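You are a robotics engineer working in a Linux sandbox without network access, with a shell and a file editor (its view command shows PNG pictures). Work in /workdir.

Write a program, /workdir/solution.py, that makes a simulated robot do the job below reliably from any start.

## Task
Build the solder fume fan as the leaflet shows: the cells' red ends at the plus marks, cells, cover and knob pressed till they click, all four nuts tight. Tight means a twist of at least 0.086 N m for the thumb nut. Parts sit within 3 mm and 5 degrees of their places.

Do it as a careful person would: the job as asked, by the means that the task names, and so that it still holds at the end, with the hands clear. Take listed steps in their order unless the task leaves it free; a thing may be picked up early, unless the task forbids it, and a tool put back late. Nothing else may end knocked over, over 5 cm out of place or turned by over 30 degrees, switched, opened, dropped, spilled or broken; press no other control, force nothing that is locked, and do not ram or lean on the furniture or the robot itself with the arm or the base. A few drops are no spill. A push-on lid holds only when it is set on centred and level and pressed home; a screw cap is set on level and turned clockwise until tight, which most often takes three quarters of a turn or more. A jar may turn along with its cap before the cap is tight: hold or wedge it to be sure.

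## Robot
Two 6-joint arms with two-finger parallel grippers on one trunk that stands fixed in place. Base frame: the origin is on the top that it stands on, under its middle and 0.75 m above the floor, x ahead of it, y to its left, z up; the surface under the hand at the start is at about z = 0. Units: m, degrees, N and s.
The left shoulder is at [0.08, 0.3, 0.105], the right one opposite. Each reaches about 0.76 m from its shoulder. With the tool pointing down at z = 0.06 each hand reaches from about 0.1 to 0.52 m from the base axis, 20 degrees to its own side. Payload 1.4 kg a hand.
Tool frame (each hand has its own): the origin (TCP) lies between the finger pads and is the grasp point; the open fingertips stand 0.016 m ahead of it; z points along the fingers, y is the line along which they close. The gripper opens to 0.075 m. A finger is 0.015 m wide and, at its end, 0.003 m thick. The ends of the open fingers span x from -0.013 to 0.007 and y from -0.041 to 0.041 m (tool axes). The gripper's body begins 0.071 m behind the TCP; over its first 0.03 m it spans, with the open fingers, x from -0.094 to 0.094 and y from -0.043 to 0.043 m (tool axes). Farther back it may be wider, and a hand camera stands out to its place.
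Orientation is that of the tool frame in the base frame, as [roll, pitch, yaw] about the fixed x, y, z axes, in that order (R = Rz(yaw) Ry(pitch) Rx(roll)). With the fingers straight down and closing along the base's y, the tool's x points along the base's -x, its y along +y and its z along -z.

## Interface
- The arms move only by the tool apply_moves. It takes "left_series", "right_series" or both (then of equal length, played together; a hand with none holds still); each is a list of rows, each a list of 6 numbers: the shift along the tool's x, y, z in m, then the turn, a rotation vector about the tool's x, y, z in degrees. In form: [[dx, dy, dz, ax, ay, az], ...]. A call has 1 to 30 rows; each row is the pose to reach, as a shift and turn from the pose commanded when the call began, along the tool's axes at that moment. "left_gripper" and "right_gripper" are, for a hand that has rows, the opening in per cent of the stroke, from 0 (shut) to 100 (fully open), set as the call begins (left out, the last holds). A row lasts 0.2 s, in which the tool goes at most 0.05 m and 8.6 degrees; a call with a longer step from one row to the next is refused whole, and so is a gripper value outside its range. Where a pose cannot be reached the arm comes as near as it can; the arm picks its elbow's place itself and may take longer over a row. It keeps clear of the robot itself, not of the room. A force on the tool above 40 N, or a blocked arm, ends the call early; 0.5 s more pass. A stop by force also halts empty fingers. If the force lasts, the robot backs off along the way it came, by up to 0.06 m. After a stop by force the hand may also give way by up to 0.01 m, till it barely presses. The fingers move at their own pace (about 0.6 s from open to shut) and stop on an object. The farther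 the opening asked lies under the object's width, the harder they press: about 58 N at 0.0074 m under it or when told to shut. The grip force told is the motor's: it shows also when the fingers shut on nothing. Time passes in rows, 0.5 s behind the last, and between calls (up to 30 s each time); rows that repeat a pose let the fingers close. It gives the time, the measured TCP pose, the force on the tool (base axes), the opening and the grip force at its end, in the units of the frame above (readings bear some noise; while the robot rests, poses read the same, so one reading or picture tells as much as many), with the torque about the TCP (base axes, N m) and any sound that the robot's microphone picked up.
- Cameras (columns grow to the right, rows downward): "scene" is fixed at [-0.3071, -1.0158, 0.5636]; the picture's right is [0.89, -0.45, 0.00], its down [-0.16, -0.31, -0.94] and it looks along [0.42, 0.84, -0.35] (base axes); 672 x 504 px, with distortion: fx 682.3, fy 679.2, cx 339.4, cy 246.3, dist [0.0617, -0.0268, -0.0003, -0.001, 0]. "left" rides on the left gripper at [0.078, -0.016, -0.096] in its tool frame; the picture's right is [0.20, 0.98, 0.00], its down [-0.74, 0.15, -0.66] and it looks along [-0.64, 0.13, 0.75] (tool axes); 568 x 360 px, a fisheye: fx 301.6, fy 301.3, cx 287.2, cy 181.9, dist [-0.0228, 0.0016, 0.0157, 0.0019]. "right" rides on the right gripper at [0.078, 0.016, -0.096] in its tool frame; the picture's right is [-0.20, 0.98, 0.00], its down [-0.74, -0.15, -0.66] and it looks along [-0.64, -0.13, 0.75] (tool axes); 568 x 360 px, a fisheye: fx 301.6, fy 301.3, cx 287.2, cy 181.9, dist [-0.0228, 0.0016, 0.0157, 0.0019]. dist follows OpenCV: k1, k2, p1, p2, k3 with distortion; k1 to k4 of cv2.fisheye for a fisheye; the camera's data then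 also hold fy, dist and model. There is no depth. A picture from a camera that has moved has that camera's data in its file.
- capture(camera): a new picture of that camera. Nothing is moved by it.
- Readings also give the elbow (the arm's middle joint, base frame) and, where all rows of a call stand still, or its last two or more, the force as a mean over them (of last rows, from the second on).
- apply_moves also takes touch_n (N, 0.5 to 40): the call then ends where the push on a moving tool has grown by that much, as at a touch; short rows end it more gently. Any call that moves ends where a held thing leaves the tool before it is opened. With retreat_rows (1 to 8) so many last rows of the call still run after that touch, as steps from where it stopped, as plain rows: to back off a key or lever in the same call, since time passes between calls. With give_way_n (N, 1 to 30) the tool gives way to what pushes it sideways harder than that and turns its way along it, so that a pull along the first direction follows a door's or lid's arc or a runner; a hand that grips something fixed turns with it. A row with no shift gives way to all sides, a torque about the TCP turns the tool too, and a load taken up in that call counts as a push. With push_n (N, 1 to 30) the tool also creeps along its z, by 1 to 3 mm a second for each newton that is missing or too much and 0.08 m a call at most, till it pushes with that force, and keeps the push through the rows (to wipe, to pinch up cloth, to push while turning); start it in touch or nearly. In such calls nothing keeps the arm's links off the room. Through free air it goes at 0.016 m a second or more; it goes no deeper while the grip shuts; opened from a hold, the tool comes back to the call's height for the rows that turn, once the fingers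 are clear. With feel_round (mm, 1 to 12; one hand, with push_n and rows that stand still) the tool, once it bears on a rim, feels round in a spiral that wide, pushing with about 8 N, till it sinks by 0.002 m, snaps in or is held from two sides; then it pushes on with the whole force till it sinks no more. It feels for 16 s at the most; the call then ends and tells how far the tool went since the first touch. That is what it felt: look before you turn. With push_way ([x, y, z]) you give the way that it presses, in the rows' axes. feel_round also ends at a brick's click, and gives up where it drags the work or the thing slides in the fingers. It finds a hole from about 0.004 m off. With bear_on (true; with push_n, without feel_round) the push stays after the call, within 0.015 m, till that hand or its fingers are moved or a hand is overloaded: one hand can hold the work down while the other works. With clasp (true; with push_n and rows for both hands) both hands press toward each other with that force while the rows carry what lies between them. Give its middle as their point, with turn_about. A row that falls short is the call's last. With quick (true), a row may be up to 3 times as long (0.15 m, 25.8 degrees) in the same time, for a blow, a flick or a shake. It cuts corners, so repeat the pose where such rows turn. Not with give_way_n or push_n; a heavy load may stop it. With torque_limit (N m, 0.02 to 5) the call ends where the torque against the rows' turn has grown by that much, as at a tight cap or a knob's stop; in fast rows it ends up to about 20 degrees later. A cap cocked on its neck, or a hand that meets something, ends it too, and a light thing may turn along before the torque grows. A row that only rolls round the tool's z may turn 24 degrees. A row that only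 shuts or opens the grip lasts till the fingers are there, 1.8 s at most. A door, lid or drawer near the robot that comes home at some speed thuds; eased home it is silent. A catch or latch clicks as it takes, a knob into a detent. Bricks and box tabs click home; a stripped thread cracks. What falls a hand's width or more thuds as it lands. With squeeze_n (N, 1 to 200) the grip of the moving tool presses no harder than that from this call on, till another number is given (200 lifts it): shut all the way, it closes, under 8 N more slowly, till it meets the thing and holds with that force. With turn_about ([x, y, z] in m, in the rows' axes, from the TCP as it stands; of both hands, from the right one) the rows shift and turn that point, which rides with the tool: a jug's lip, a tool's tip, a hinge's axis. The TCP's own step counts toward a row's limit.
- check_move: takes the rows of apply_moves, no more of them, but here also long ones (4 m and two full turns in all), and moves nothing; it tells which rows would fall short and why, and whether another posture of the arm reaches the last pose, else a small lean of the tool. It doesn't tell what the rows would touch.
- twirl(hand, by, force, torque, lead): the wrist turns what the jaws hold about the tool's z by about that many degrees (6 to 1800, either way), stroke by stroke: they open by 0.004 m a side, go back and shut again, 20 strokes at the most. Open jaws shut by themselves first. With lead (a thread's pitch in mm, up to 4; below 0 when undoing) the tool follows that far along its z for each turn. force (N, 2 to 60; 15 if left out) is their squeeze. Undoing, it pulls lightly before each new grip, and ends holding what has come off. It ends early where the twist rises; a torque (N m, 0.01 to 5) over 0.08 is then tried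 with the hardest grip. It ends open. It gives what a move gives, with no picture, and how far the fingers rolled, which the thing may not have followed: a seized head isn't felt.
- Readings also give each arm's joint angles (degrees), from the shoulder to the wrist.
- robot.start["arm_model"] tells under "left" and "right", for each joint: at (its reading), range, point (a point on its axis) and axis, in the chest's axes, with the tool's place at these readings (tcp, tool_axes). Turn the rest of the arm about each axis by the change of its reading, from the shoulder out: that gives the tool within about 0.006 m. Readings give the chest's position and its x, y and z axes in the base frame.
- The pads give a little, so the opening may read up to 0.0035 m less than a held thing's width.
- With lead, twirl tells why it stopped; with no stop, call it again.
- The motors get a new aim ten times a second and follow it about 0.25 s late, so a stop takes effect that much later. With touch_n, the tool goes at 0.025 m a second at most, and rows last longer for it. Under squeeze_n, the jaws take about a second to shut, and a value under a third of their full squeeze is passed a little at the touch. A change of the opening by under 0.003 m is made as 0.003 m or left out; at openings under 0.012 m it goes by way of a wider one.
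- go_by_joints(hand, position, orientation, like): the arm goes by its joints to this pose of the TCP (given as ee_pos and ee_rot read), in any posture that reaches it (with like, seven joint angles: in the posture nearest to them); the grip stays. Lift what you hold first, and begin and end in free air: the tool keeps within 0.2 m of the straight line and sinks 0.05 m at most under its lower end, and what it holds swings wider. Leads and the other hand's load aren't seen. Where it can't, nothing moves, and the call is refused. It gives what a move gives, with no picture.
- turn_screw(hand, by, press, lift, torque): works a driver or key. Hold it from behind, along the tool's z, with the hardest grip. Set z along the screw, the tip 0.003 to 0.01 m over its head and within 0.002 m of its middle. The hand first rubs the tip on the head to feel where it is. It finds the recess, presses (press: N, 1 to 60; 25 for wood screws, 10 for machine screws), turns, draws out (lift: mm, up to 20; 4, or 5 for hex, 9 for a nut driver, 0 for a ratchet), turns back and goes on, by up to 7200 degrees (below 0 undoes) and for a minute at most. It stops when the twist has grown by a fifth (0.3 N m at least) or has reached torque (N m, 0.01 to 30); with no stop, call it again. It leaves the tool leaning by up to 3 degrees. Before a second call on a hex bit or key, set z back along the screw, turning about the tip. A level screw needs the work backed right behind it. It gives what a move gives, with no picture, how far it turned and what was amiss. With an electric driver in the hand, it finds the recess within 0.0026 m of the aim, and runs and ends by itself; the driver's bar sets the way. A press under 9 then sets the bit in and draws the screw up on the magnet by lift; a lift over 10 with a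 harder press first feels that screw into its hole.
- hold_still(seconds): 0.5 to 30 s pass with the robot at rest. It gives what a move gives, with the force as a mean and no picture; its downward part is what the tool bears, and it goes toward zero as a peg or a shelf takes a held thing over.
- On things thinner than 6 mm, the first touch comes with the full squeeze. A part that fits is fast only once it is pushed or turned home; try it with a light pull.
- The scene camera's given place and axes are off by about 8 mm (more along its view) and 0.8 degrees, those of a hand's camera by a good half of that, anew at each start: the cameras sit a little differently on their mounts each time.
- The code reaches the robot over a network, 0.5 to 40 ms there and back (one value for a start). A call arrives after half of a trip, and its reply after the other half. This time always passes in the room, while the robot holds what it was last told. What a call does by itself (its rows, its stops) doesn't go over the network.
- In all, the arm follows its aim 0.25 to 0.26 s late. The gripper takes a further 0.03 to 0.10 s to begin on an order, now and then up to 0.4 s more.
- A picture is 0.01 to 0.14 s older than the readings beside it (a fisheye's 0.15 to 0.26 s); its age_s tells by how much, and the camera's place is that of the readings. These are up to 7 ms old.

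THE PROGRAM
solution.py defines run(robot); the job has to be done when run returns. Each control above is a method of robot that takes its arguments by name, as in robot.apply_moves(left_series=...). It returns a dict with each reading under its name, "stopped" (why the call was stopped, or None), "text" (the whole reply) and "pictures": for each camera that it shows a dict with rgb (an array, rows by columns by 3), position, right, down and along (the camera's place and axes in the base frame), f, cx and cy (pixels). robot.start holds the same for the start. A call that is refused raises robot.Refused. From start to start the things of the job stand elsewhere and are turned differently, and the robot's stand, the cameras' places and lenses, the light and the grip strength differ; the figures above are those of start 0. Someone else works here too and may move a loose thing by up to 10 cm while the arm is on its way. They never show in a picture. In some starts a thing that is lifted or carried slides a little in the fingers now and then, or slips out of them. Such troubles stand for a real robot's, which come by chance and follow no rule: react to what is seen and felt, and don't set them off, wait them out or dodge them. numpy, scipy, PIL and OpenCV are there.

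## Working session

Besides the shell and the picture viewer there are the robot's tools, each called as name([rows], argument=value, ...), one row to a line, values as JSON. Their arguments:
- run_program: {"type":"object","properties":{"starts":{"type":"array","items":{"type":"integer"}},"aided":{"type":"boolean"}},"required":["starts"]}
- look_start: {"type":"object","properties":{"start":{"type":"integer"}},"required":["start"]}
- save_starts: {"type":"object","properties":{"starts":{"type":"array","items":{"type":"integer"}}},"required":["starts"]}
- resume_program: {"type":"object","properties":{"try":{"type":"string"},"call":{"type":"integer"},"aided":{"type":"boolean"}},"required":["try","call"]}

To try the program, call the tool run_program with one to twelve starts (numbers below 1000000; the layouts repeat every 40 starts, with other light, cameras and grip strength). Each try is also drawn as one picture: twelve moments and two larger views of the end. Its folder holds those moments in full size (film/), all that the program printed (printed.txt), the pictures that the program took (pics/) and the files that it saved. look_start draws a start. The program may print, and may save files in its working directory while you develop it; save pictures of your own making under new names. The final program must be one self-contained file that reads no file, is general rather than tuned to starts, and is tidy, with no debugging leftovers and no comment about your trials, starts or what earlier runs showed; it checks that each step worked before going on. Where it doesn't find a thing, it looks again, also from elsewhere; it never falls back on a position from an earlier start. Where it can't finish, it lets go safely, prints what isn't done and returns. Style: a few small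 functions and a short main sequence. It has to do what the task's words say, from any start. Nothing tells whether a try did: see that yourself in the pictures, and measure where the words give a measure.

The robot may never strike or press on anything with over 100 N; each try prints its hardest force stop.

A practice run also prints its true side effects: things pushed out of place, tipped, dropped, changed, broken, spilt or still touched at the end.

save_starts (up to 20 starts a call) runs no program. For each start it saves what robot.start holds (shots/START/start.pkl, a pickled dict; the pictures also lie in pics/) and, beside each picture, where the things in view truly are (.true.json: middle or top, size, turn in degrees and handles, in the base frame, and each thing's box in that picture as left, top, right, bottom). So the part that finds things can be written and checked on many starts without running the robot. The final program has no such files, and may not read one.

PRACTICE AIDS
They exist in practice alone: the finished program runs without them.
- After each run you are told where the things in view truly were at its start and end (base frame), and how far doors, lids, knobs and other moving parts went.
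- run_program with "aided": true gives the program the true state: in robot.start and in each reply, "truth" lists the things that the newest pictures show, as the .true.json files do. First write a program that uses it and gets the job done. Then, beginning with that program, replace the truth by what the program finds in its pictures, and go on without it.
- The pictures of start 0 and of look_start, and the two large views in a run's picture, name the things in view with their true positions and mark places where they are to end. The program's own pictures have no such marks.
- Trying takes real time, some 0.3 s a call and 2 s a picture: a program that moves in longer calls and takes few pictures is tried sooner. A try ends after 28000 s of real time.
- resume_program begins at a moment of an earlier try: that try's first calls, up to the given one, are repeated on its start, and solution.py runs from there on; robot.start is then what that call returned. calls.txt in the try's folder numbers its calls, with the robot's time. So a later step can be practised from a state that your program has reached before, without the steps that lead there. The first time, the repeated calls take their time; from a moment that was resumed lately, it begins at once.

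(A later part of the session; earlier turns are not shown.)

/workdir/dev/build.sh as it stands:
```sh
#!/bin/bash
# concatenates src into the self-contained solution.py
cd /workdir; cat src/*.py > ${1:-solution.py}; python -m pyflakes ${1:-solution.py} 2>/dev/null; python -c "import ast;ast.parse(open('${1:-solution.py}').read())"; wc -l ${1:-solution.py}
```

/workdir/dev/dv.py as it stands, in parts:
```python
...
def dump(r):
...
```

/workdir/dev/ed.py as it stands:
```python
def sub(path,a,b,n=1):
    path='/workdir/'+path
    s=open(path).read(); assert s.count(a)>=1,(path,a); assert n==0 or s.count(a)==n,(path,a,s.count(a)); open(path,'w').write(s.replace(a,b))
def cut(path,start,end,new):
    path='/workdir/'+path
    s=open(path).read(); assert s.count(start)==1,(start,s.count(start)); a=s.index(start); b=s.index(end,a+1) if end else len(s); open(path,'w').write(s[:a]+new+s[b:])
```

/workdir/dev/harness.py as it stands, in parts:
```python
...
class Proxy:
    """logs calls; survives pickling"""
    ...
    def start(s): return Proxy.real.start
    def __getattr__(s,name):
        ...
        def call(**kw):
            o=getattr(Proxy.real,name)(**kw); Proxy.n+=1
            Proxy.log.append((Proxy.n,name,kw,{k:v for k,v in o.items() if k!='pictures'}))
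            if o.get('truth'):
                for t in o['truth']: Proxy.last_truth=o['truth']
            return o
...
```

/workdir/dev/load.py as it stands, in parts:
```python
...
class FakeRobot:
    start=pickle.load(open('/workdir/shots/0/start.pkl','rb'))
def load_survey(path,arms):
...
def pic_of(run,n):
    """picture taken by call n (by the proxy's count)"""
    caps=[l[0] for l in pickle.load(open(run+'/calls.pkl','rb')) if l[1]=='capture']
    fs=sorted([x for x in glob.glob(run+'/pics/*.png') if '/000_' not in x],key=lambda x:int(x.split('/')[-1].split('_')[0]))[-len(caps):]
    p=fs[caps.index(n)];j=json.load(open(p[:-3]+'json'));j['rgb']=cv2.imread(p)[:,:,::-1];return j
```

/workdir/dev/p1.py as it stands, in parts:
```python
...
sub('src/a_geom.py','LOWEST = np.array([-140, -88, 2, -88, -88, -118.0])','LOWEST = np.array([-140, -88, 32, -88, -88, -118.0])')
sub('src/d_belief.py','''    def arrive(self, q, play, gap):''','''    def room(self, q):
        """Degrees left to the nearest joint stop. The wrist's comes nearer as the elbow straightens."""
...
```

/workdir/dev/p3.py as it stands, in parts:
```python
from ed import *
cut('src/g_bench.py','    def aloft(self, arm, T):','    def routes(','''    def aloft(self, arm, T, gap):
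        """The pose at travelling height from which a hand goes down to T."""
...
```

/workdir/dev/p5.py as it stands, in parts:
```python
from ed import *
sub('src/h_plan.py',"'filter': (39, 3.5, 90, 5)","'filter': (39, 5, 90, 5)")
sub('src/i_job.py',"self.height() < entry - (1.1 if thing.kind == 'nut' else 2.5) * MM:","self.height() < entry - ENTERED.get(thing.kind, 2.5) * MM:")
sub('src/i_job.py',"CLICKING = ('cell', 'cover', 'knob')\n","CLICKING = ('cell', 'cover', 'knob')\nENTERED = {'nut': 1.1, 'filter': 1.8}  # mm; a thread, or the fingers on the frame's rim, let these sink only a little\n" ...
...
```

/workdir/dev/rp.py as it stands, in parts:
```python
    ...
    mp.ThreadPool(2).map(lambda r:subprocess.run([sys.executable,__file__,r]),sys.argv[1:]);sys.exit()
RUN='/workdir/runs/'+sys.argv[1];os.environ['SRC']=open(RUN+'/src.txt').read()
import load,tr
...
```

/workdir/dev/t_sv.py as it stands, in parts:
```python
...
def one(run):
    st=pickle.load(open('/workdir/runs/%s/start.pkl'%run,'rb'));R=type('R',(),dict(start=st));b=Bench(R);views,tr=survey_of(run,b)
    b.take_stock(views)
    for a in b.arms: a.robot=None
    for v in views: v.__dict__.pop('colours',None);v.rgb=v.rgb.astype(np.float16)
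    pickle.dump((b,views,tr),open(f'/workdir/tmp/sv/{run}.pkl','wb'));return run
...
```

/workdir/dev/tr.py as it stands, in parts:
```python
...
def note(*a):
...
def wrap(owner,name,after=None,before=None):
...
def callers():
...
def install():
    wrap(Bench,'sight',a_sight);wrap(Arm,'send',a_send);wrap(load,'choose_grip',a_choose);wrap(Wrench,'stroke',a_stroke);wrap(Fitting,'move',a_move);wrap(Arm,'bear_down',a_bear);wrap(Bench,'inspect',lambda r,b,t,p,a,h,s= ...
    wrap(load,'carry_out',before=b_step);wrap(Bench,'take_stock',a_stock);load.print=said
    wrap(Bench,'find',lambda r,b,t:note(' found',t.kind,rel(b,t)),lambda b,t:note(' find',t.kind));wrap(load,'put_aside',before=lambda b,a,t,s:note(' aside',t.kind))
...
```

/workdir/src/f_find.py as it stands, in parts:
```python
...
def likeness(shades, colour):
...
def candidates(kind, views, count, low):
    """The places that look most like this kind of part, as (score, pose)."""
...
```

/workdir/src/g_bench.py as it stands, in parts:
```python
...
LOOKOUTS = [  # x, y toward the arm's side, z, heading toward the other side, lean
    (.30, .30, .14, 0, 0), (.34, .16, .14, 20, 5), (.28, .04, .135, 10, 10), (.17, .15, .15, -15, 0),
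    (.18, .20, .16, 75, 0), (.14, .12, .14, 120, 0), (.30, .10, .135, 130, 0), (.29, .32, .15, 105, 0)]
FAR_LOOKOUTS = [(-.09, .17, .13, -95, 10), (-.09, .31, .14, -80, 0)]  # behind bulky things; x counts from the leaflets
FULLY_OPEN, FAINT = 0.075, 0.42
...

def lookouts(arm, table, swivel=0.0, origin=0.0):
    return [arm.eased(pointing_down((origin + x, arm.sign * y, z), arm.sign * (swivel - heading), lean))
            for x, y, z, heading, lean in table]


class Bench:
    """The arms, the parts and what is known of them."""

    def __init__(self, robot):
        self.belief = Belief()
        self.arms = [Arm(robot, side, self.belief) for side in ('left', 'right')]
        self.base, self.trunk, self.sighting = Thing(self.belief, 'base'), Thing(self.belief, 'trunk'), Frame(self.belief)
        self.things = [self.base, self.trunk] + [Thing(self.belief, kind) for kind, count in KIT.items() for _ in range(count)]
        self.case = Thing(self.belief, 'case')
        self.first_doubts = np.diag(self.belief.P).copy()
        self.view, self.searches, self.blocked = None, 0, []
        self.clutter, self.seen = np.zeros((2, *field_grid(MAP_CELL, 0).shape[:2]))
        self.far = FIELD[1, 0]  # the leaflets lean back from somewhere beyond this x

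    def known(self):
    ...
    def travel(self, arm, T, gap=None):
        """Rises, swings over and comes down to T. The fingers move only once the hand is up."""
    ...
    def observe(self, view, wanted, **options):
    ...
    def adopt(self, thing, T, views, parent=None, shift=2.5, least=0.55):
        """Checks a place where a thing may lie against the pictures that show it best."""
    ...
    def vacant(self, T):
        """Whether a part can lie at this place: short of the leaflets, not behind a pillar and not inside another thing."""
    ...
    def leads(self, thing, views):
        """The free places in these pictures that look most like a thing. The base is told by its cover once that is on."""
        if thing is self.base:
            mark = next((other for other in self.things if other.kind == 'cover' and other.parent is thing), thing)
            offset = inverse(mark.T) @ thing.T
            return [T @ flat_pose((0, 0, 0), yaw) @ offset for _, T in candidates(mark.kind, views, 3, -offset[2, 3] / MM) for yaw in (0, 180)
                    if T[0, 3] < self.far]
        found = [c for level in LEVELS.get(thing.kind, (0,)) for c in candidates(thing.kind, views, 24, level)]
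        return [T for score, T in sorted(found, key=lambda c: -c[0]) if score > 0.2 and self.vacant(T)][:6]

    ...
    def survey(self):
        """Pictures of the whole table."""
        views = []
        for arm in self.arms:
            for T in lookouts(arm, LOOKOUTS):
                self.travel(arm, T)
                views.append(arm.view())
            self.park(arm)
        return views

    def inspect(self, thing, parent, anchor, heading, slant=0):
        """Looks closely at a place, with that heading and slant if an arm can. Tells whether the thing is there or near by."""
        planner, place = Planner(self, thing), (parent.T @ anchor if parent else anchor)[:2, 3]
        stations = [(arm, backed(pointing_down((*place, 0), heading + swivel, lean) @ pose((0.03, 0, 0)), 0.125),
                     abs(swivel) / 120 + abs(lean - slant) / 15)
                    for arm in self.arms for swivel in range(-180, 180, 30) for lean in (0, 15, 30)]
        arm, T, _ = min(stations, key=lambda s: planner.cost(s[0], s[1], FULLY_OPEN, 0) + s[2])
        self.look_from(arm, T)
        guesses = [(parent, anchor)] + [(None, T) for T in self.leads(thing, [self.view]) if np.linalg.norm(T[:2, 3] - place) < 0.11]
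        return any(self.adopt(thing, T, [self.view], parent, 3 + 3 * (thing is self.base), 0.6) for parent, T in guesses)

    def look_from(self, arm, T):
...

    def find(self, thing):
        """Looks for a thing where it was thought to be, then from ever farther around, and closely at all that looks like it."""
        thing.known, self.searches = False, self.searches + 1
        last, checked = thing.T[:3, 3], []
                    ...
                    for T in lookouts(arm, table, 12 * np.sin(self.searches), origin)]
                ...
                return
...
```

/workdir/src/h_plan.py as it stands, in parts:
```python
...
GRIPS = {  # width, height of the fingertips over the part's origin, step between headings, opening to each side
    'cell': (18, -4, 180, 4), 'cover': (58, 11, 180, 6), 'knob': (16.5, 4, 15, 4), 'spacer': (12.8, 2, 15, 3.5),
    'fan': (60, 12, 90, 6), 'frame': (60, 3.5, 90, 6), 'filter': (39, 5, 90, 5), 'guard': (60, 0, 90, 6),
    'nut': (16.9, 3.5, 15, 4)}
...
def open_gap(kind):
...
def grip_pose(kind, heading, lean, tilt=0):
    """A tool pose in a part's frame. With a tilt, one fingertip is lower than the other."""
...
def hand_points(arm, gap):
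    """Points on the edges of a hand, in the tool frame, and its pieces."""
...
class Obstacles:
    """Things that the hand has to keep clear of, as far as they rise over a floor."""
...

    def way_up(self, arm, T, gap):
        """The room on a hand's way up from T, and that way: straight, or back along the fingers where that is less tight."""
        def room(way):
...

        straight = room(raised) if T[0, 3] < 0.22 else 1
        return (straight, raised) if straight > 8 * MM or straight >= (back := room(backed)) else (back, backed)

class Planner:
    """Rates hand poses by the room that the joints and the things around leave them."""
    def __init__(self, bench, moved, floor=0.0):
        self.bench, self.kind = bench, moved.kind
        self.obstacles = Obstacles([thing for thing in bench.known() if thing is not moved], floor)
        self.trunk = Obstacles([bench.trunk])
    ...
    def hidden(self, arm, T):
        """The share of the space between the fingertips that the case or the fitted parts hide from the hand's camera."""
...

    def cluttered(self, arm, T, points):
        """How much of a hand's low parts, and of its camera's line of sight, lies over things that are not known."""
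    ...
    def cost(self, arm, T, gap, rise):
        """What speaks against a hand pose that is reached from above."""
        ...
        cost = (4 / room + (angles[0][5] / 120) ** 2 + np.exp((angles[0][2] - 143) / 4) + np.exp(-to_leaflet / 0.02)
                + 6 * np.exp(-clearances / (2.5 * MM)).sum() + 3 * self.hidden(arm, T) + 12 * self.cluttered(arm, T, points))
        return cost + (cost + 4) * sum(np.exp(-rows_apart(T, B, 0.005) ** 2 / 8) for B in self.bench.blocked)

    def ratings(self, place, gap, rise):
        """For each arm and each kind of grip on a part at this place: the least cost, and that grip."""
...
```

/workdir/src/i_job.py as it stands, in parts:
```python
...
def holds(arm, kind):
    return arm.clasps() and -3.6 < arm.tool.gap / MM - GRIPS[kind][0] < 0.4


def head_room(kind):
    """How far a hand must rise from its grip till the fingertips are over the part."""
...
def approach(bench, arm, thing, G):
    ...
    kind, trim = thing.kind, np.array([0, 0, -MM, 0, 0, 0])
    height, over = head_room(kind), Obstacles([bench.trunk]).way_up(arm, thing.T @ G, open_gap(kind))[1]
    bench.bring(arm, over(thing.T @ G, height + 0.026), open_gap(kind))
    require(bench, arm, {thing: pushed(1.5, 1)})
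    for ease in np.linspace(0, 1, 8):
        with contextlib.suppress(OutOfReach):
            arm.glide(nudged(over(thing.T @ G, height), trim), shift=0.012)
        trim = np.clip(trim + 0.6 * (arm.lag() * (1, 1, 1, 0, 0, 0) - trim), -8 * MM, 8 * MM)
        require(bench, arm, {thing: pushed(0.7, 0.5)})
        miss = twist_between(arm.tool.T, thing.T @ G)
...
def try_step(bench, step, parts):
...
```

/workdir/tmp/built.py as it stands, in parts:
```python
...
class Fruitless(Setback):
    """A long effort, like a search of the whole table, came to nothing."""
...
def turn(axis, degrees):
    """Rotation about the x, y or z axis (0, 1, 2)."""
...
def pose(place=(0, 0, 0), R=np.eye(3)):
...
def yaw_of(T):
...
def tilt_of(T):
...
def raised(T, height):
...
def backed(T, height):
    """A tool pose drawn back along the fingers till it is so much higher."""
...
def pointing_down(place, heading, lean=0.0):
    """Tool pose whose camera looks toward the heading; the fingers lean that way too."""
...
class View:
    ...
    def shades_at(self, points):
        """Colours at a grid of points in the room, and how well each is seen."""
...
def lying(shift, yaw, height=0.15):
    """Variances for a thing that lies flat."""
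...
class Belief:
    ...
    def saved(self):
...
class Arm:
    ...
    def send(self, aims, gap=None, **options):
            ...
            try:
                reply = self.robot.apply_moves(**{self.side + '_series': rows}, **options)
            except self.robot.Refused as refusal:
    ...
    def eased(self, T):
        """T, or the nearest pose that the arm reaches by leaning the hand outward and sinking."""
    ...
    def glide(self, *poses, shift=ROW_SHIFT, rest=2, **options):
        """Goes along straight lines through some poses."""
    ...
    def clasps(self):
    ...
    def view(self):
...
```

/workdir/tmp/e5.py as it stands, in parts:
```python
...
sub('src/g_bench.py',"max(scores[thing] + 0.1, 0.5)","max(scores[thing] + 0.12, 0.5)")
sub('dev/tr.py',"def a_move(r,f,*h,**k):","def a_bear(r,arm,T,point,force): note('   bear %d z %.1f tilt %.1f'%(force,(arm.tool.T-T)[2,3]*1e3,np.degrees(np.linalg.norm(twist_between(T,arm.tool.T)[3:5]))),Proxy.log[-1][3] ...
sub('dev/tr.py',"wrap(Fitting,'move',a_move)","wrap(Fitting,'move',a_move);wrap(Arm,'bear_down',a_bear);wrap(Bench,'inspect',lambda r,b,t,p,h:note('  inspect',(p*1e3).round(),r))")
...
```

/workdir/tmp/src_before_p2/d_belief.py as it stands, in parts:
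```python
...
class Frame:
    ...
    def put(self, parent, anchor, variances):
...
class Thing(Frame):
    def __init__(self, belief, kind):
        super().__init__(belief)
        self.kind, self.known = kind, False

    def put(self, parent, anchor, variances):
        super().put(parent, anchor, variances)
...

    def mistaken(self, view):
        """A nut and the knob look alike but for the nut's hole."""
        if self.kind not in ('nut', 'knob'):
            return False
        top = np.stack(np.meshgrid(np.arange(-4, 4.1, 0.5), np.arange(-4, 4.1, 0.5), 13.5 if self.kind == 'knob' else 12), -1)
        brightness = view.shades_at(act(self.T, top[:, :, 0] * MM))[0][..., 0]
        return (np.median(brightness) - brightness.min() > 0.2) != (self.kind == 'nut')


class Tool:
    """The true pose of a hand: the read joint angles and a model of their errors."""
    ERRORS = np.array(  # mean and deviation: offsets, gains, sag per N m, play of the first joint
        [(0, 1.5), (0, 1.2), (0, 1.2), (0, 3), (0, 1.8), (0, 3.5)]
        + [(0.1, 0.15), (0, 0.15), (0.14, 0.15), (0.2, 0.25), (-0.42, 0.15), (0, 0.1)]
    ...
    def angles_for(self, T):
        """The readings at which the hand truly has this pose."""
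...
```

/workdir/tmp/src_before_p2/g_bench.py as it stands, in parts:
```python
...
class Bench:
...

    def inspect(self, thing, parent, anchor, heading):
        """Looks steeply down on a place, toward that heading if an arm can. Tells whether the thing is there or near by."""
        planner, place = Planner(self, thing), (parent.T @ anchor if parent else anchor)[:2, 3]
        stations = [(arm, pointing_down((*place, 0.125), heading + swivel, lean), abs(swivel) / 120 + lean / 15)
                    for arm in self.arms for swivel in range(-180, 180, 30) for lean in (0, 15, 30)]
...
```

View /workdir/tmp/a.png

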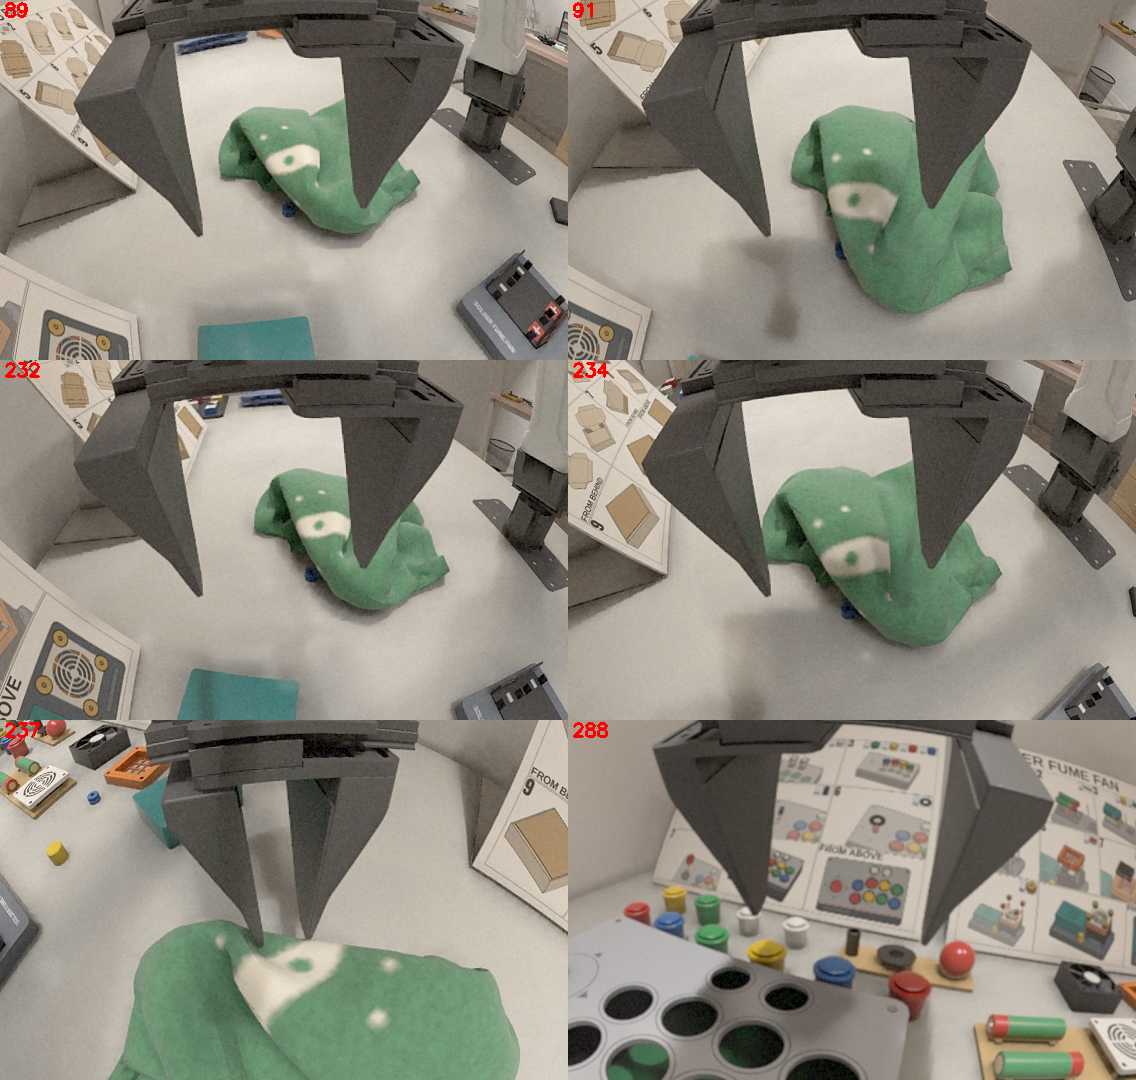

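```bash
cd /workdir/dev; cat > rq.py <<'E'
"""rq.py run: replays a fetch run and dumps the state at each inspection"""
import sys,os
RUN='/workdir/runs/'+sys.argv[1];os.environ['SRC']=open(RUN+'/src.txt').read()
import load,tr
from load import *
from harness import Proxy
log=pickle.load(open(RUN+'/calls.pkl','rb'))
caps=[l[0] for l in log if l[1]=='capture']
fs=sorted([x for x in glob.glob(RUN+'/pics/*.png') if '/000_' not in x],key=lambda x:int(x.split('/')[-1].split('_')[0]))[-len(caps):]
def picture(n):
    p=fs[caps.index(n)];j=json.load(open(p[:-3]+'json'));j['rgb']=np.ascontiguousarray(cv2.imread(p)[:,:,::-1]);return j
class Done(BaseException): pass
class Replay:
    Refused=KeyError;start=pickle.load(open(RUN+'/start.pkl','rb'))
    def next(s,name):
        if Proxy.n>=len(log): raise Done
        l=log[Proxy.n];assert l[1]==name,(l[:2],name);return dict(l[3])
    def apply_moves(s,**k): return s.next('apply_moves')
    def capture(s,camera):
        o=s.next('capture');o['pictures']={camera:picture(Proxy.n+1)};return o
dumps=[]
def after(r,bench,arm,T): dumps.append((Proxy.n,[f.f_code.co_name for f,_ in tr.callers()][0],pickle.dumps(bench)))
tr.wrap(Bench,'look_from',after);P=Proxy(Replay());f=glob.glob(RUN+'/ck_f*.pkl')[0];Proxy.n,bench,steps=pickle.load(open(f,'rb'));t=bench.things[int(f.split('ck_f')[1][:-4])]
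step=[s for s in steps if s.kind==t.kind][0]
for k in range(12):
    try: try_step(bench,step,[t])
    except Setback: pass
    except (Done,AssertionError): break
pickle.dump(dumps,open('/workdir/tmp/dump/q_%s.pkl'%sys.argv[1],'wb'));print(len(dumps))
E
(python rq.py 034_start30 & python rq.py 034_start110; wait)
cat > t_q.py <<'E'
from load import *
import harness
def ring(t,view):
    a=np.radians(np.arange(0,360,6));P=np.stack([np.cos(a),np.sin(a),0*a],-1)*(GRIPS[t.kind][0]/2+7)*MM+(0,0,.005)
    return likeness(view.shades_at(act(t.T,P)[None])[0],SOUGHT[t.kind][2][0]).mean()
for n,where,s in pickle.load(open('/workdir/tmp/dump/q_%s.pkl'%sys.argv[1],'rb')):
    b=pickle.loads(s);t=b.things[-1];out=[]
    for sc,T in candidates('spacer',[b.view],8,0):
        if sc>.2 and b.vacant(T) and len(out)<3:
            before=b.belief.saved();t.put(None,T,lying(3,5));observe(b.belief,b.view,b.known(),[t],least=0);e=b.view.T[:3,3]-t.T[:3,3]
            out.append('%s c%.2f s%.2f/%d r%.2f el%.0f d%.2f'%((t.T[:2,3]*1e3).round(),sc,*b.view.scores[t],ring(t,b.view),np.degrees(np.arcsin(e[2]/np.linalg.norm(e))),np.linalg.norm(e)));b.belief.x,b.belief.P=before;t.known=False
    out=[o for o in out if float(o.split(' s')[1][:4])>.5 or '-27' in o or '-28' in o]
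    if out: print(n,where,' | '.join(out))
E
python t_q.py 034_start30 > ../tmp/h1.txt & python t_q.py 034_start110 > ../tmp/h2.txt; wait; cat ../tmp/h1.txt; echo; cat ../tmp/h2.txt
```

```text
76
91
41 find [412. 348.] c0.21 s0.68/10 r0.51 el22 d0.65 | [430. 341.] c0.21 s0.57/10 r0.49 el22 d0.65
74 find [412. 337.] c0.35 s0.58/15 r0.47 el27 d0.49 | [427. 328.] c0.31 s0.65/15 r0.48 el27 d0.49
89 find [ 378. -275.] c0.23 s0.74/25 r0.01 el47 d0.30
104 find [ 378. -277.] c0.25 s0.60/31 r0.02 el76 d0.25
107 find [418. 325.] c0.22 s0.61/10 r0.46 el23 d0.62 | [412. 347.] c0.21 s0.70/10 r0.49 el22 d0.64
118 find [400. 327.] c0.32 s0.58/11 r0.32 el25 d0.55 | [415. 333.] c0.30 s0.66/11 r0.43 el25 d0.55 | [398. 342.] c0.27 s0.70/11 r0.55 el25 d0.56
128 find [412. 339.] c0.34 s0.62/14 r0.46 el26 d0.51 | [423. 358.] c0.30 s0.52/13 r0.53 el25 d0.53
131 inspect [415. 322.] c0.36 s0.55/18 r0.31 el32 d0.29
141 find [405. 346.] c0.25 s0.68/11 r0.52 el23 d0.60 | [423. 340.] c0.24 s0.65/11 r0.45 el23 d0.60
176 find [412. 348.] c0.22 s0.65/10 r0.51 el22 d0.63 | [428. 340.] c0.22 s0.59/10 r0.49 el22 d0.63
192 find [423. 310.] c0.51 s0.58/13 r0.30 el33 d0.45
197 find [399. 326.] c0.31 s0.59/12 r0.32 el26 d0.54 | [415. 333.] c0.31 s0.61/11 r0.43 el25 d0.55 | [398. 338.] c0.28 s0.69/11 r0.55 el25 d0.56
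214 find [411. 339.] c0.32 s0.53/13 r0.48 el26 d0.51 | [427. 330.] c0.29 s0.64/13 r0.47 el26 d0.51
224 find [422. 340.] c0.26 s0.64/11 r0.44 el23 d0.60 | [405. 346.] c0.25 s0.63/11 r0.52 el23 d0.61
232 find [ 381. -275.] c0.22 s0.69/25 r0.01 el47 d0.30
252 find [422. 338.] c0.34 s1.00/1 r0.20 el23 d0.59 | [414. 329.] c0.27 s1.00/1 r0.17 el24 d0.58 | [428. 350.] c0.23 s1.00/0 r0.20 el23 d0.60
263 find [412. 340.] c0.36 s0.59/14 r0.47 el26 d0.50 | [427. 331.] c0.31 s0.53/14 r0.46 el26 d0.50
265 find [414. 334.] c0.38 s0.67/11 r0.39 el25 d0.56 | [418. 366.] c0.30 s0.51/11 r0.48 el23 d0.59
272 find [412. 350.] c0.23 s0.65/10 r0.52 el22 d0.64 | [420. 330.] c0.21 s0.56/10 r0.47 el22 d0.63
278 find [412. 333.] c0.35 s0.53/17 r0.46 el30 d0.43

41 find [416. 327.] c0.23 s0.55/10 r0.47 el23 d0.63 | [409. 350.] c0.20 s0.60/10 r0.51 el22 d0.65
62 find [419. 312.] c0.45 s0.52/14 r0.39 el33 d0.45
68 find [422. 321.] c0.35 s0.53/17 r0.52 el30 d0.43
71 find [408. 336.] c0.33 s0.60/15 r0.49 el27 d0.50
91 find [ 378. -275.] c0.22 s0.76/25 r0.01 el46 d0.30
114 find [408. 346.] c0.22 s0.78/10 r0.56 el22 d0.63
125 find [396. 325.] c0.34 s0.56/12 r0.28 el26 d0.55 | [412. 336.] c0.28 s0.63/11 r0.45 el25 d0.56
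140 find [408. 337.] c0.31 s0.55/14 r0.54 el26 d0.51
145 find [419. 312.] c0.57 s0.63/13 r0.36 el33 d0.45
151 find [417. 336.] c0.23 s0.59/11 r0.46 el23 d0.60 | [402. 348.] c0.23 s0.74/11 r0.56 el23 d0.61
154 find [418. 319.] c0.43 s0.51/18 r0.47 el31 d0.41
164 find [ 377. -278.] c0.24 s0.74/25 r0.01 el46 d0.30
204 find [396. 327.] c0.31 s0.57/12 r0.30 el26 d0.54 | [411. 333.] c0.28 s0.59/11 r0.40 el25 d0.55
207 find [418. 319.] c0.42 s0.51/18 r0.48 el32 d0.41
224 find [408. 338.] c0.31 s0.56/13 r0.55 el26 d0.51
240 find [417. 337.] c0.23 s0.59/11 r0.47 el23 d0.60
```

```bash
cd /workdir/dev; python - <<'E'
from ed import *
cut('src/d_belief.py','    def mistaken(self, view):','class Tool:','''    def mistaken(self, view):
        """A patch of a larger blue thing can pass for a spacer; a nut and the knob look alike but for the nut's hole."""
        if self.kind == 'spacer':
            ring = np.array([[turn(2, angle) @ (13.5, 0, 5) for angle in range(0, 360, 6)]])
            return likeness(view.shades_at(act(self.T, ring * MM))[0], 'blue').mean() > 0.15
        if self.kind in ('nut', 'knob'):
            top = np.stack(np.meshgrid(np.arange(-4, 4.1, 0.5), np.arange(-4, 4.1, 0.5), 13.5 if self.kind == 'knob' else 12), -1)
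            brightness = view.shades_at(act(self.T, top[:, :, 0] * MM))[0][..., 0]
            return (np.median(brightness) - brightness.min() > 0.2) != (self.kind == 'nut')
        return False


''')
sub('src/d_belief.py',"""        self.kind, self.known = kind, False
""","""        self.kind, self.known = kind, False
        self.searches, self.peephole = 0, None  # a part that is hard to find is taken from the side where it showed
""")
cut('src/g_bench.py','def lookouts(','class Bench:','''def lookouts(arm, table, swivel=0.0, origin=0.0):
    return [pointing_down((origin + x, arm.sign * y, z), arm.sign * (swivel - heading), lean) for x, y, z, heading, lean in table]


''')
sub('src/g_bench.py',"                self.travel(arm, T)\n                views","                self.travel(arm, arm.eased(T))\n                views")
sub('src/g_bench.py',"self.view, self.searches, self.blocked = None, 0, []","self.view, self.blocked = None, []")
sub('src/g_bench.py',"[(-.09, .17, .13, -95, 10), (-.09, .31, .14, -80, 0)]","[(-.09, .17, .13, -90, 12), (-.09, .31, .14, -70, 0)]")
sub('src/g_bench.py',"if score > 0.2 and self.vacant(T)","if score > 0.16 and self.vacant(T)")
cut('src/g_bench.py','    def find(self, thing):',None,'''    def follow(self, thing, T, eye):
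        """Checks a lead that was seen from this eye. A thing that is hard to find may lie under something, so it gets a low look too."""
        heading, elusive = np.degrees(np.arctan2(*(T[:3, 3] - eye)[1::-1])), thing.searches > 1 or not thing.anchor[:2, 3].any()
        for slant in (30, 0) if elusive else (0,):
            if self.inspect(thing, None, T, heading, slant):
                thing.peephole = self.view.T[:3, 3] if elusive else None
                return True
        return False

    def find(self, thing):
        """Looks for a thing where it was thought to be, then from ever farther around, and closely at all that looks like it."""
        thing.known, thing.searches = False, thing.searches + 1
        last, checked = thing.T[:3, 3], []
        stations = [(arm, T) for arm in self.arms for table, origin in ((LOOKOUTS, 0), (FAR_LOOKOUTS, self.far))
                    for T in lookouts(arm, table, 12 * np.sin(thing.searches), origin)]
        stations.sort(key=lambda s: np.linalg.norm(s[1][:2, 3] - 0.08 * s[1][:2, 0] - last[:2]) + 0.1 * s[0].parked)
        with contextlib.suppress(OutOfReach):
            if last.any() and self.inspect(thing, thing.parent, thing.local, 70 * thing.searches):
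                return
        for arm, station in stations:
            with contextlib.suppress(OutOfReach):
                self.look_from(arm, station)
                eye = self.view.T[:3, 3]
                for T in self.leads(thing, [self.view])[:2]:
                    if all(np.linalg.norm(T[:3, 3] - other) > 0.025 for other in checked):
                        checked.append(T[:3, 3])
                        if self.follow(thing, T, eye):
                            return
        raise Fruitless(f'the {thing.kind} was not found')


''')
sub('src/h_plan.py',"self.bench, self.kind = bench, moved.kind\n","self.bench, self.kind, self.peephole = bench, moved.kind, None if floor else moved.peephole\n")
sub('src/h_plan.py','''    def cluttered(self''','''    def astray(self, arm, T):
        """How far the camera of a hand that comes down to T is from the side where a half-hidden part showed."""
        if self.peephole is None:
            return 0
        rays = np.array([self.peephole, (backed(T, 0.03) @ arm.tool.camera.local)[:3, 3]]) - T[:3, 3]
        return 1 - rays[0] @ rays[1] / np.linalg.norm(rays, axis=1).prod()

    def cluttered(self''')
sub('src/h_plan.py',"""+ 3 * self.hidden(arm, T) + 12 * self.cluttered(arm, T, points))
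""","""+ 3 * self.hidden(arm, T) + 25 * self.astray(arm, T)
                + 12 * self.cluttered(arm, T, points))
""")
sub('src/i_job.py',"""    height, over = head_room(kind), Obstacles([bench.trunk]).way_up(arm, thing.T @ G, open_gap(kind))[1]
""","""    height, over = head_room(kind), Obstacles([bench.trunk]).way_up(arm, thing.T @ G, open_gap(kind), thing.peephole is not None)[1]
""")
sub('src/h_plan.py','''    def way_up(self, arm, T, gap):
        """The room on a hand's way up from T, and that way: straight, or back along the fingers where that is less tight."""''','''    def way_up(self, arm, T, gap, roofed=False):
        """The room on a hand's way up from T, and that way: straight, or back along the fingers where that is less tight."""''')
sub('src/h_plan.py',"        straight = room(raised) if T[0, 3] < 0.22 else 1\n","        straight = min(room(raised) if T[0, 3] < 0.22 else 1, 5 * MM if roofed else 1)\n")
sub('src/i_job.py',"""    with contextlib.suppress(OutOfReach):
        arm.glide(arm.eased(raised(arm.tool.T, 0.012)), rest=1)
""","""    with contextlib.suppress(OutOfReach):
        arm.glide(arm.eased(raised(arm.tool.T, 0.012) if thing.peephole is None else backed(arm.tool.T, 0.04)), rest=1)
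    thing.searches, thing.peephole = 0, None
""")
sub('src/i_job.py',"""    return arm.clasps() and -3.6 < arm.tool.gap / MM - GRIPS[kind][0] < 0.4
""","""    return arm.clasps() and -3.6 < arm.tool.gap / MM - GRIPS[kind][0] < 0.4 + 4 * abs(arm.tool.T[2, 1])
""")
E
cat > t_q2.py <<'E'
from load import *
import harness
D={n:s for n,w,s in pickle.load(open('/workdir/tmp/dump/q_034_start30.pkl','rb'))}
b=pickle.loads(D[89]);t=b.things[-1]
for x in b.things+[b.case]: x.searches,x.peephole=0,None
for arm in b.arms:
    for sw in (-12,0,12):
        for T in lookouts(arm,FAR_LOOKOUTS,sw,b.far): print(arm.side,sw,arm.tool.angles_for(T).round(),arm.tool.room(arm.tool.angles_for(T)).round())
st=[]
b.look_from=lambda arm,T:st.append((arm,T));b.adopt=lambda *a:False
b.inspect(t,None,pose((.378,-.275,0)),-107,30);arm,T=st[0];t.peephole=(T@arm.tool.camera.local)[:3,3];print(arm.side,t.peephole,yaw_of(T)-180,180-tilt_of(T))
t.put(None,pose((.378,-.275,0)),np.zeros(6));P=Planner(b,t)
for (arm,lean,_),(c,G) in sorted(P.ratings(t.T,open_gap(t.kind),head_room(t.kind)).items(),key=lambda i:i[1][0])[:6]:
    T=t.T@G;print(arm.side,lean,(yaw_of(T)+360)%360-180,round(c,1),round(25*P.astray(arm,T),1),round(12*P.cluttered(arm,T,act(T,hand_points(arm,.02)[0])),1),Obstacles([b.trunk]).way_up(arm,T,.02,True)[1].__name__)
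E
python t_q2.py
```

```text
left -12 [-20.  22.  75.  81.  12.  98.] 7.0
left -12 [ 6. 23. 74. 81.  1. 52.] 7.0
left 0 [-20.  23.  75.  84.  12. 111.] 4.0
left 0 [ 7. 21. 76. 80.  1. 63.] 8.0
left 12 [-20.  23.  75.  86.  11. 123.] -5.0
left 12 [ 8. 19. 79. 79.  1. 75.] 9.0
right -12 [ 19.  25.  72.  86. -12. -96.] 2.0
right -12 [ -7.  25.  71.  85.  -0. -50.] 3.0
right 0 [  19.   25.   72.   88.  -12. -108.] -0.0
right 0 [ -8.  23.  74.  85.  -0. -61.] 3.0
right 12 [  19.   25.   72.   91.  -11. -120.] -3.0
right 12 [ -8.  21.  77.  84.  -0. -73.] 4.0
right [ 0.24 -0.11  0.16] -47.0 30.0
right 20 -45.0 9.5 0.1 8.2 backed
right 10 -45.0 9.6 0.9 8.1 backed
right 30 -45.0 10.5 0.1 8.1 backed
right 0 -30.0 10.5 2.6 7.7 backed
right -10 -30.0 12.5 4.7 7.2 backed
right -20 -30.0 15.7 7.5 6.4 backed
```

```bash
cd /workdir/dev; cat >> t_q2.py <<'E'
t.peephole=None;P=Planner(b,t)
for arm in b.arms:
  for lean in (15,30):
    o=[]
    for h in range(-150,-55,15):
        T=backed(pointing_down((.378,-.275,0),h,lean)@pose((.03,0,0)),.125);o.append('%d:%.1f'%(h,P.cost(arm,T,.075,0)))
    print('look',arm.side,lean,*o)
  for lean in (10,20,30):
    o=[]
    for h in range(-150,-55,15):
        T=t.T@grip_pose('spacer',h,lean);o.append('%d:%.1f(%.1f)'%(h,P.cost(arm,T,.02,.011),12*P.cluttered(arm,T,act(T,hand_points(arm,.02)[0]))))
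    print('grip',arm.side,lean,*o)
c=b.clutter;i,j=((np.array([.378,-.275])-FIELD[0])/MAP_CELL).astype(int);print((c[i+24:i-25:-4,j+24:j-25:-4]*9.9).astype(int))
E
python t_q2.py | tail -23
```

```text
look left 15 -150:inf -135:inf -120:inf -105:inf -90:inf -75:inf -60:inf
look left 30 -150:inf -135:inf -120:inf -105:inf -90:inf -75:inf -60:inf
grip left 10 -150:inf(8.2) -135:inf(8.1) -120:inf(8.0) -105:inf(8.1) -90:inf(8.4) -75:inf(8.5) -60:inf(8.4)
grip left 20 -150:inf(7.2) -135:inf(7.1) -120:inf(7.1) -105:inf(7.4) -90:inf(7.8) -75:inf(8.1) -60:inf(8.2)
grip left 30 -150:inf(6.0) -135:inf(6.0) -120:inf(6.1) -105:inf(6.5) -90:inf(7.0) -75:inf(7.4) -60:inf(7.9)
look right 15 -150:inf -135:inf -120:inf -105:inf -90:1.7 -75:1.6 -60:1.5
look right 30 -150:inf -135:inf -120:inf -105:inf -90:inf -75:1.7 -60:0.9
grip right 10 -150:inf(8.2) -135:inf(8.2) -120:inf(8.0) -105:9.2(8.0) -90:8.9(8.2) -75:8.7(8.1) -60:8.4(8.0)
grip right 20 -150:inf(7.2) -135:inf(7.1) -120:inf(7.1) -105:9.1(7.3) -90:8.5(7.6) -75:8.3(7.7) -60:8.2(7.8)
grip right 30 -150:inf(6.0) -135:inf(6.0) -120:inf(6.1) -105:inf(6.5) -90:7.9(6.8) -75:7.7(7.0) -60:7.8(7.4)
[[0 0 0 0 0 0 0 0 0 0 1 1 1]
 [0 0 0 0 0 0 0 0 0 1 1 2 2]
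 [0 0 0 0 0 0 1 0 1 4 5 6 8]
 [0 0 0 0 1 1 1 4 3 6 7 7 9]
 [0 0 0 1 2 3 2 6 8 7 8 7 9]
 [0 0 1 3 3 7 7 7 8 8 8 8 9]
 [0 0 3 3 6 7 9 9 9 8 8 8 9]
 [1 3 3 6 9 9 9 9 9 8 8 9 9]
 [1 3 7 9 9 9 9 9 9 9 9 9 9]
 [1 3 9 9 9 9 9 9 9 9 9 9 9]
 [1 5 9 9 9 9 9 9 9 9 9 9 9]
 [0 2 9 9 9 9 9 9 9 9 9 9 9]
 [0 1 9 9 9 9 9 9 9 9 9 9 9]]
```

```bash
cd /workdir/dev; python - <<'E'
from ed import *
sub('src/g_bench.py','''    def inspect(self, thing, parent, anchor, heading, slant=0):
        """Looks closely at a place, with that heading and slant if an arm can. Tells whether the thing is there or near by."""
''','''    def inspect(self, thing, parent, anchor, heading):
        """Looks steeply down on a place, toward that heading if an arm can. Tells whether the thing is there or near by."""
''')
sub('src/g_bench.py',"abs(lean - slant) / 15)","lean / 15)")
cut('src/g_bench.py','    def follow(self','    def find(self','''    def follow(self, thing, T, view):
        """Checks a lead from above. A part that is hard to find may lie under something and show only from the side."""
        ray, elusive = (T - view.T)[:3, 3], thing.searches > 1 or not thing.anchor[:2, 3].any()
        if (self.inspect(thing, None, T, np.degrees(np.arctan2(ray[1], ray[0])))
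                or elusive and np.linalg.norm(ray) < 0.35 and self.adopt(thing, T, [view], None, 3, 0.62)):
            thing.peephole = view.T[:3, 3] if elusive else None
        return thing.known

''')
sub('src/g_bench.py',"""                eye = self.view.T[:3, 3]
                for T in self.leads(thing, [self.view])[:2]:""","""                view = self.view
                for T in self.leads(thing, [view])[:2]:""")
sub('src/g_bench.py',"self.follow(thing, T, eye)","self.follow(thing, T, view)")
sub('src/g_bench.py',"(-.09, .17, .13, -90, 12)","(-.09, .17, .125, -85, 12)")
sub('src/g_bench.py',"        thing.known, thing.searches = False, thing.searches + 1\n","        thing.known, thing.searches, thing.peephole = False, thing.searches + 1, None\n")
sub('dev/tr.py',"lambda r,b,t,p,a,h,s=0:note('  inspect',(a[:3,3]*1e3).round(),'h%.0f s%d'%(h,s),r))","lambda r,b,t,p,a,h:note('  inspect',(a[:3,3]*1e3).round(),'h%.0f'%h,r))")
E
sed -n '/def adopt/,/def vacant/p' ../src/g_bench.py; grep -n "peephole" ../src/*.py
```

```text
    def adopt(self, thing, T, views, parent=None, shift=2.5, least=0.55):
        """Checks a place where a thing may lie against the pictures that show it best."""
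        before = *self.belief.saved(), thing.parent, thing.anchor
        thing.put(parent, T, lying(shift, 5, 1.5 if thing.kind in LEVELS else 0.15))
        weights = np.array([view.shades_at(thing.T[None, None, :3, 3])[1].item() for view in views])
        best = [views[k] for k in np.argsort(-weights)[:3] if weights[k] > max(0.25 * weights.max(), 0.05)]
        agreeing = [view for view in best if thing in self.observe(view, self.family(thing), least=least)]
        if 2 * len(agreeing) > len(best) and not thing.mistaken(agreeing[0]):
            return True
        self.belief.x, self.belief.P, thing.parent, thing.anchor, thing.known = *before, False
        return False

    def vacant(self, T):
../src/d_belief.py:72:        self.searches, self.peephole = 0, None  # a part that is hard to find is taken from the side where it showed
../src/g_bench.py:255:            thing.peephole = view.T[:3, 3] if elusive else None
../src/g_bench.py:260:        thing.known, thing.searches, thing.peephole = False, thing.searches + 1, None
../src/h_plan.py:85:        self.bench, self.kind, self.peephole = bench, moved.kind, None if floor else moved.peephole
../src/h_plan.py:99:        if self.peephole is None:
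../src/h_plan.py:101:        rays = np.array([self.peephole, (backed(T, 0.03) @ arm.tool.camera.local)[:3, 3]]) - T[:3, 3]
../src/i_job.py:62:    height, over = head_room(kind), Obstacles([bench.trunk]).way_up(arm, thing.T @ G, open_gap(kind), thing.peephole is not None)[1]
../src/i_job.py:108:        arm.glide(arm.eased(raised(arm.tool.T, 0.012) if thing.peephole is None else backed(arm.tool.T, 0.04)), rest=1)
../src/i_job.py:109:    thing.searches, thing.peephole = 0, None
```

```bash
cd /workdir/dev; python - <<'E'
from ed import *
sub('src/d_belief.py',"return likeness(view.shades_at(act(self.T, ring * MM))[0], 'blue').mean() > 0.15","return (likeness(view.shades_at(act(self.T, ring * MM))[0], 'blue') > 0.4).mean() > 0.16")
E
python t_stock2.py 032_start23 031_start3; cd ..; dev/build.sh tmp/s.py; dev/mk.sh
```

```text
032_start23 28s far 0.508 (np.float64(1.9), 'cell') []
031_start3 31s far 0.506 (np.float64(2.4), 'nut') ['MISSING spacer']
1700 tmp/s.py
/workdir/tmp/snap_26222044
```

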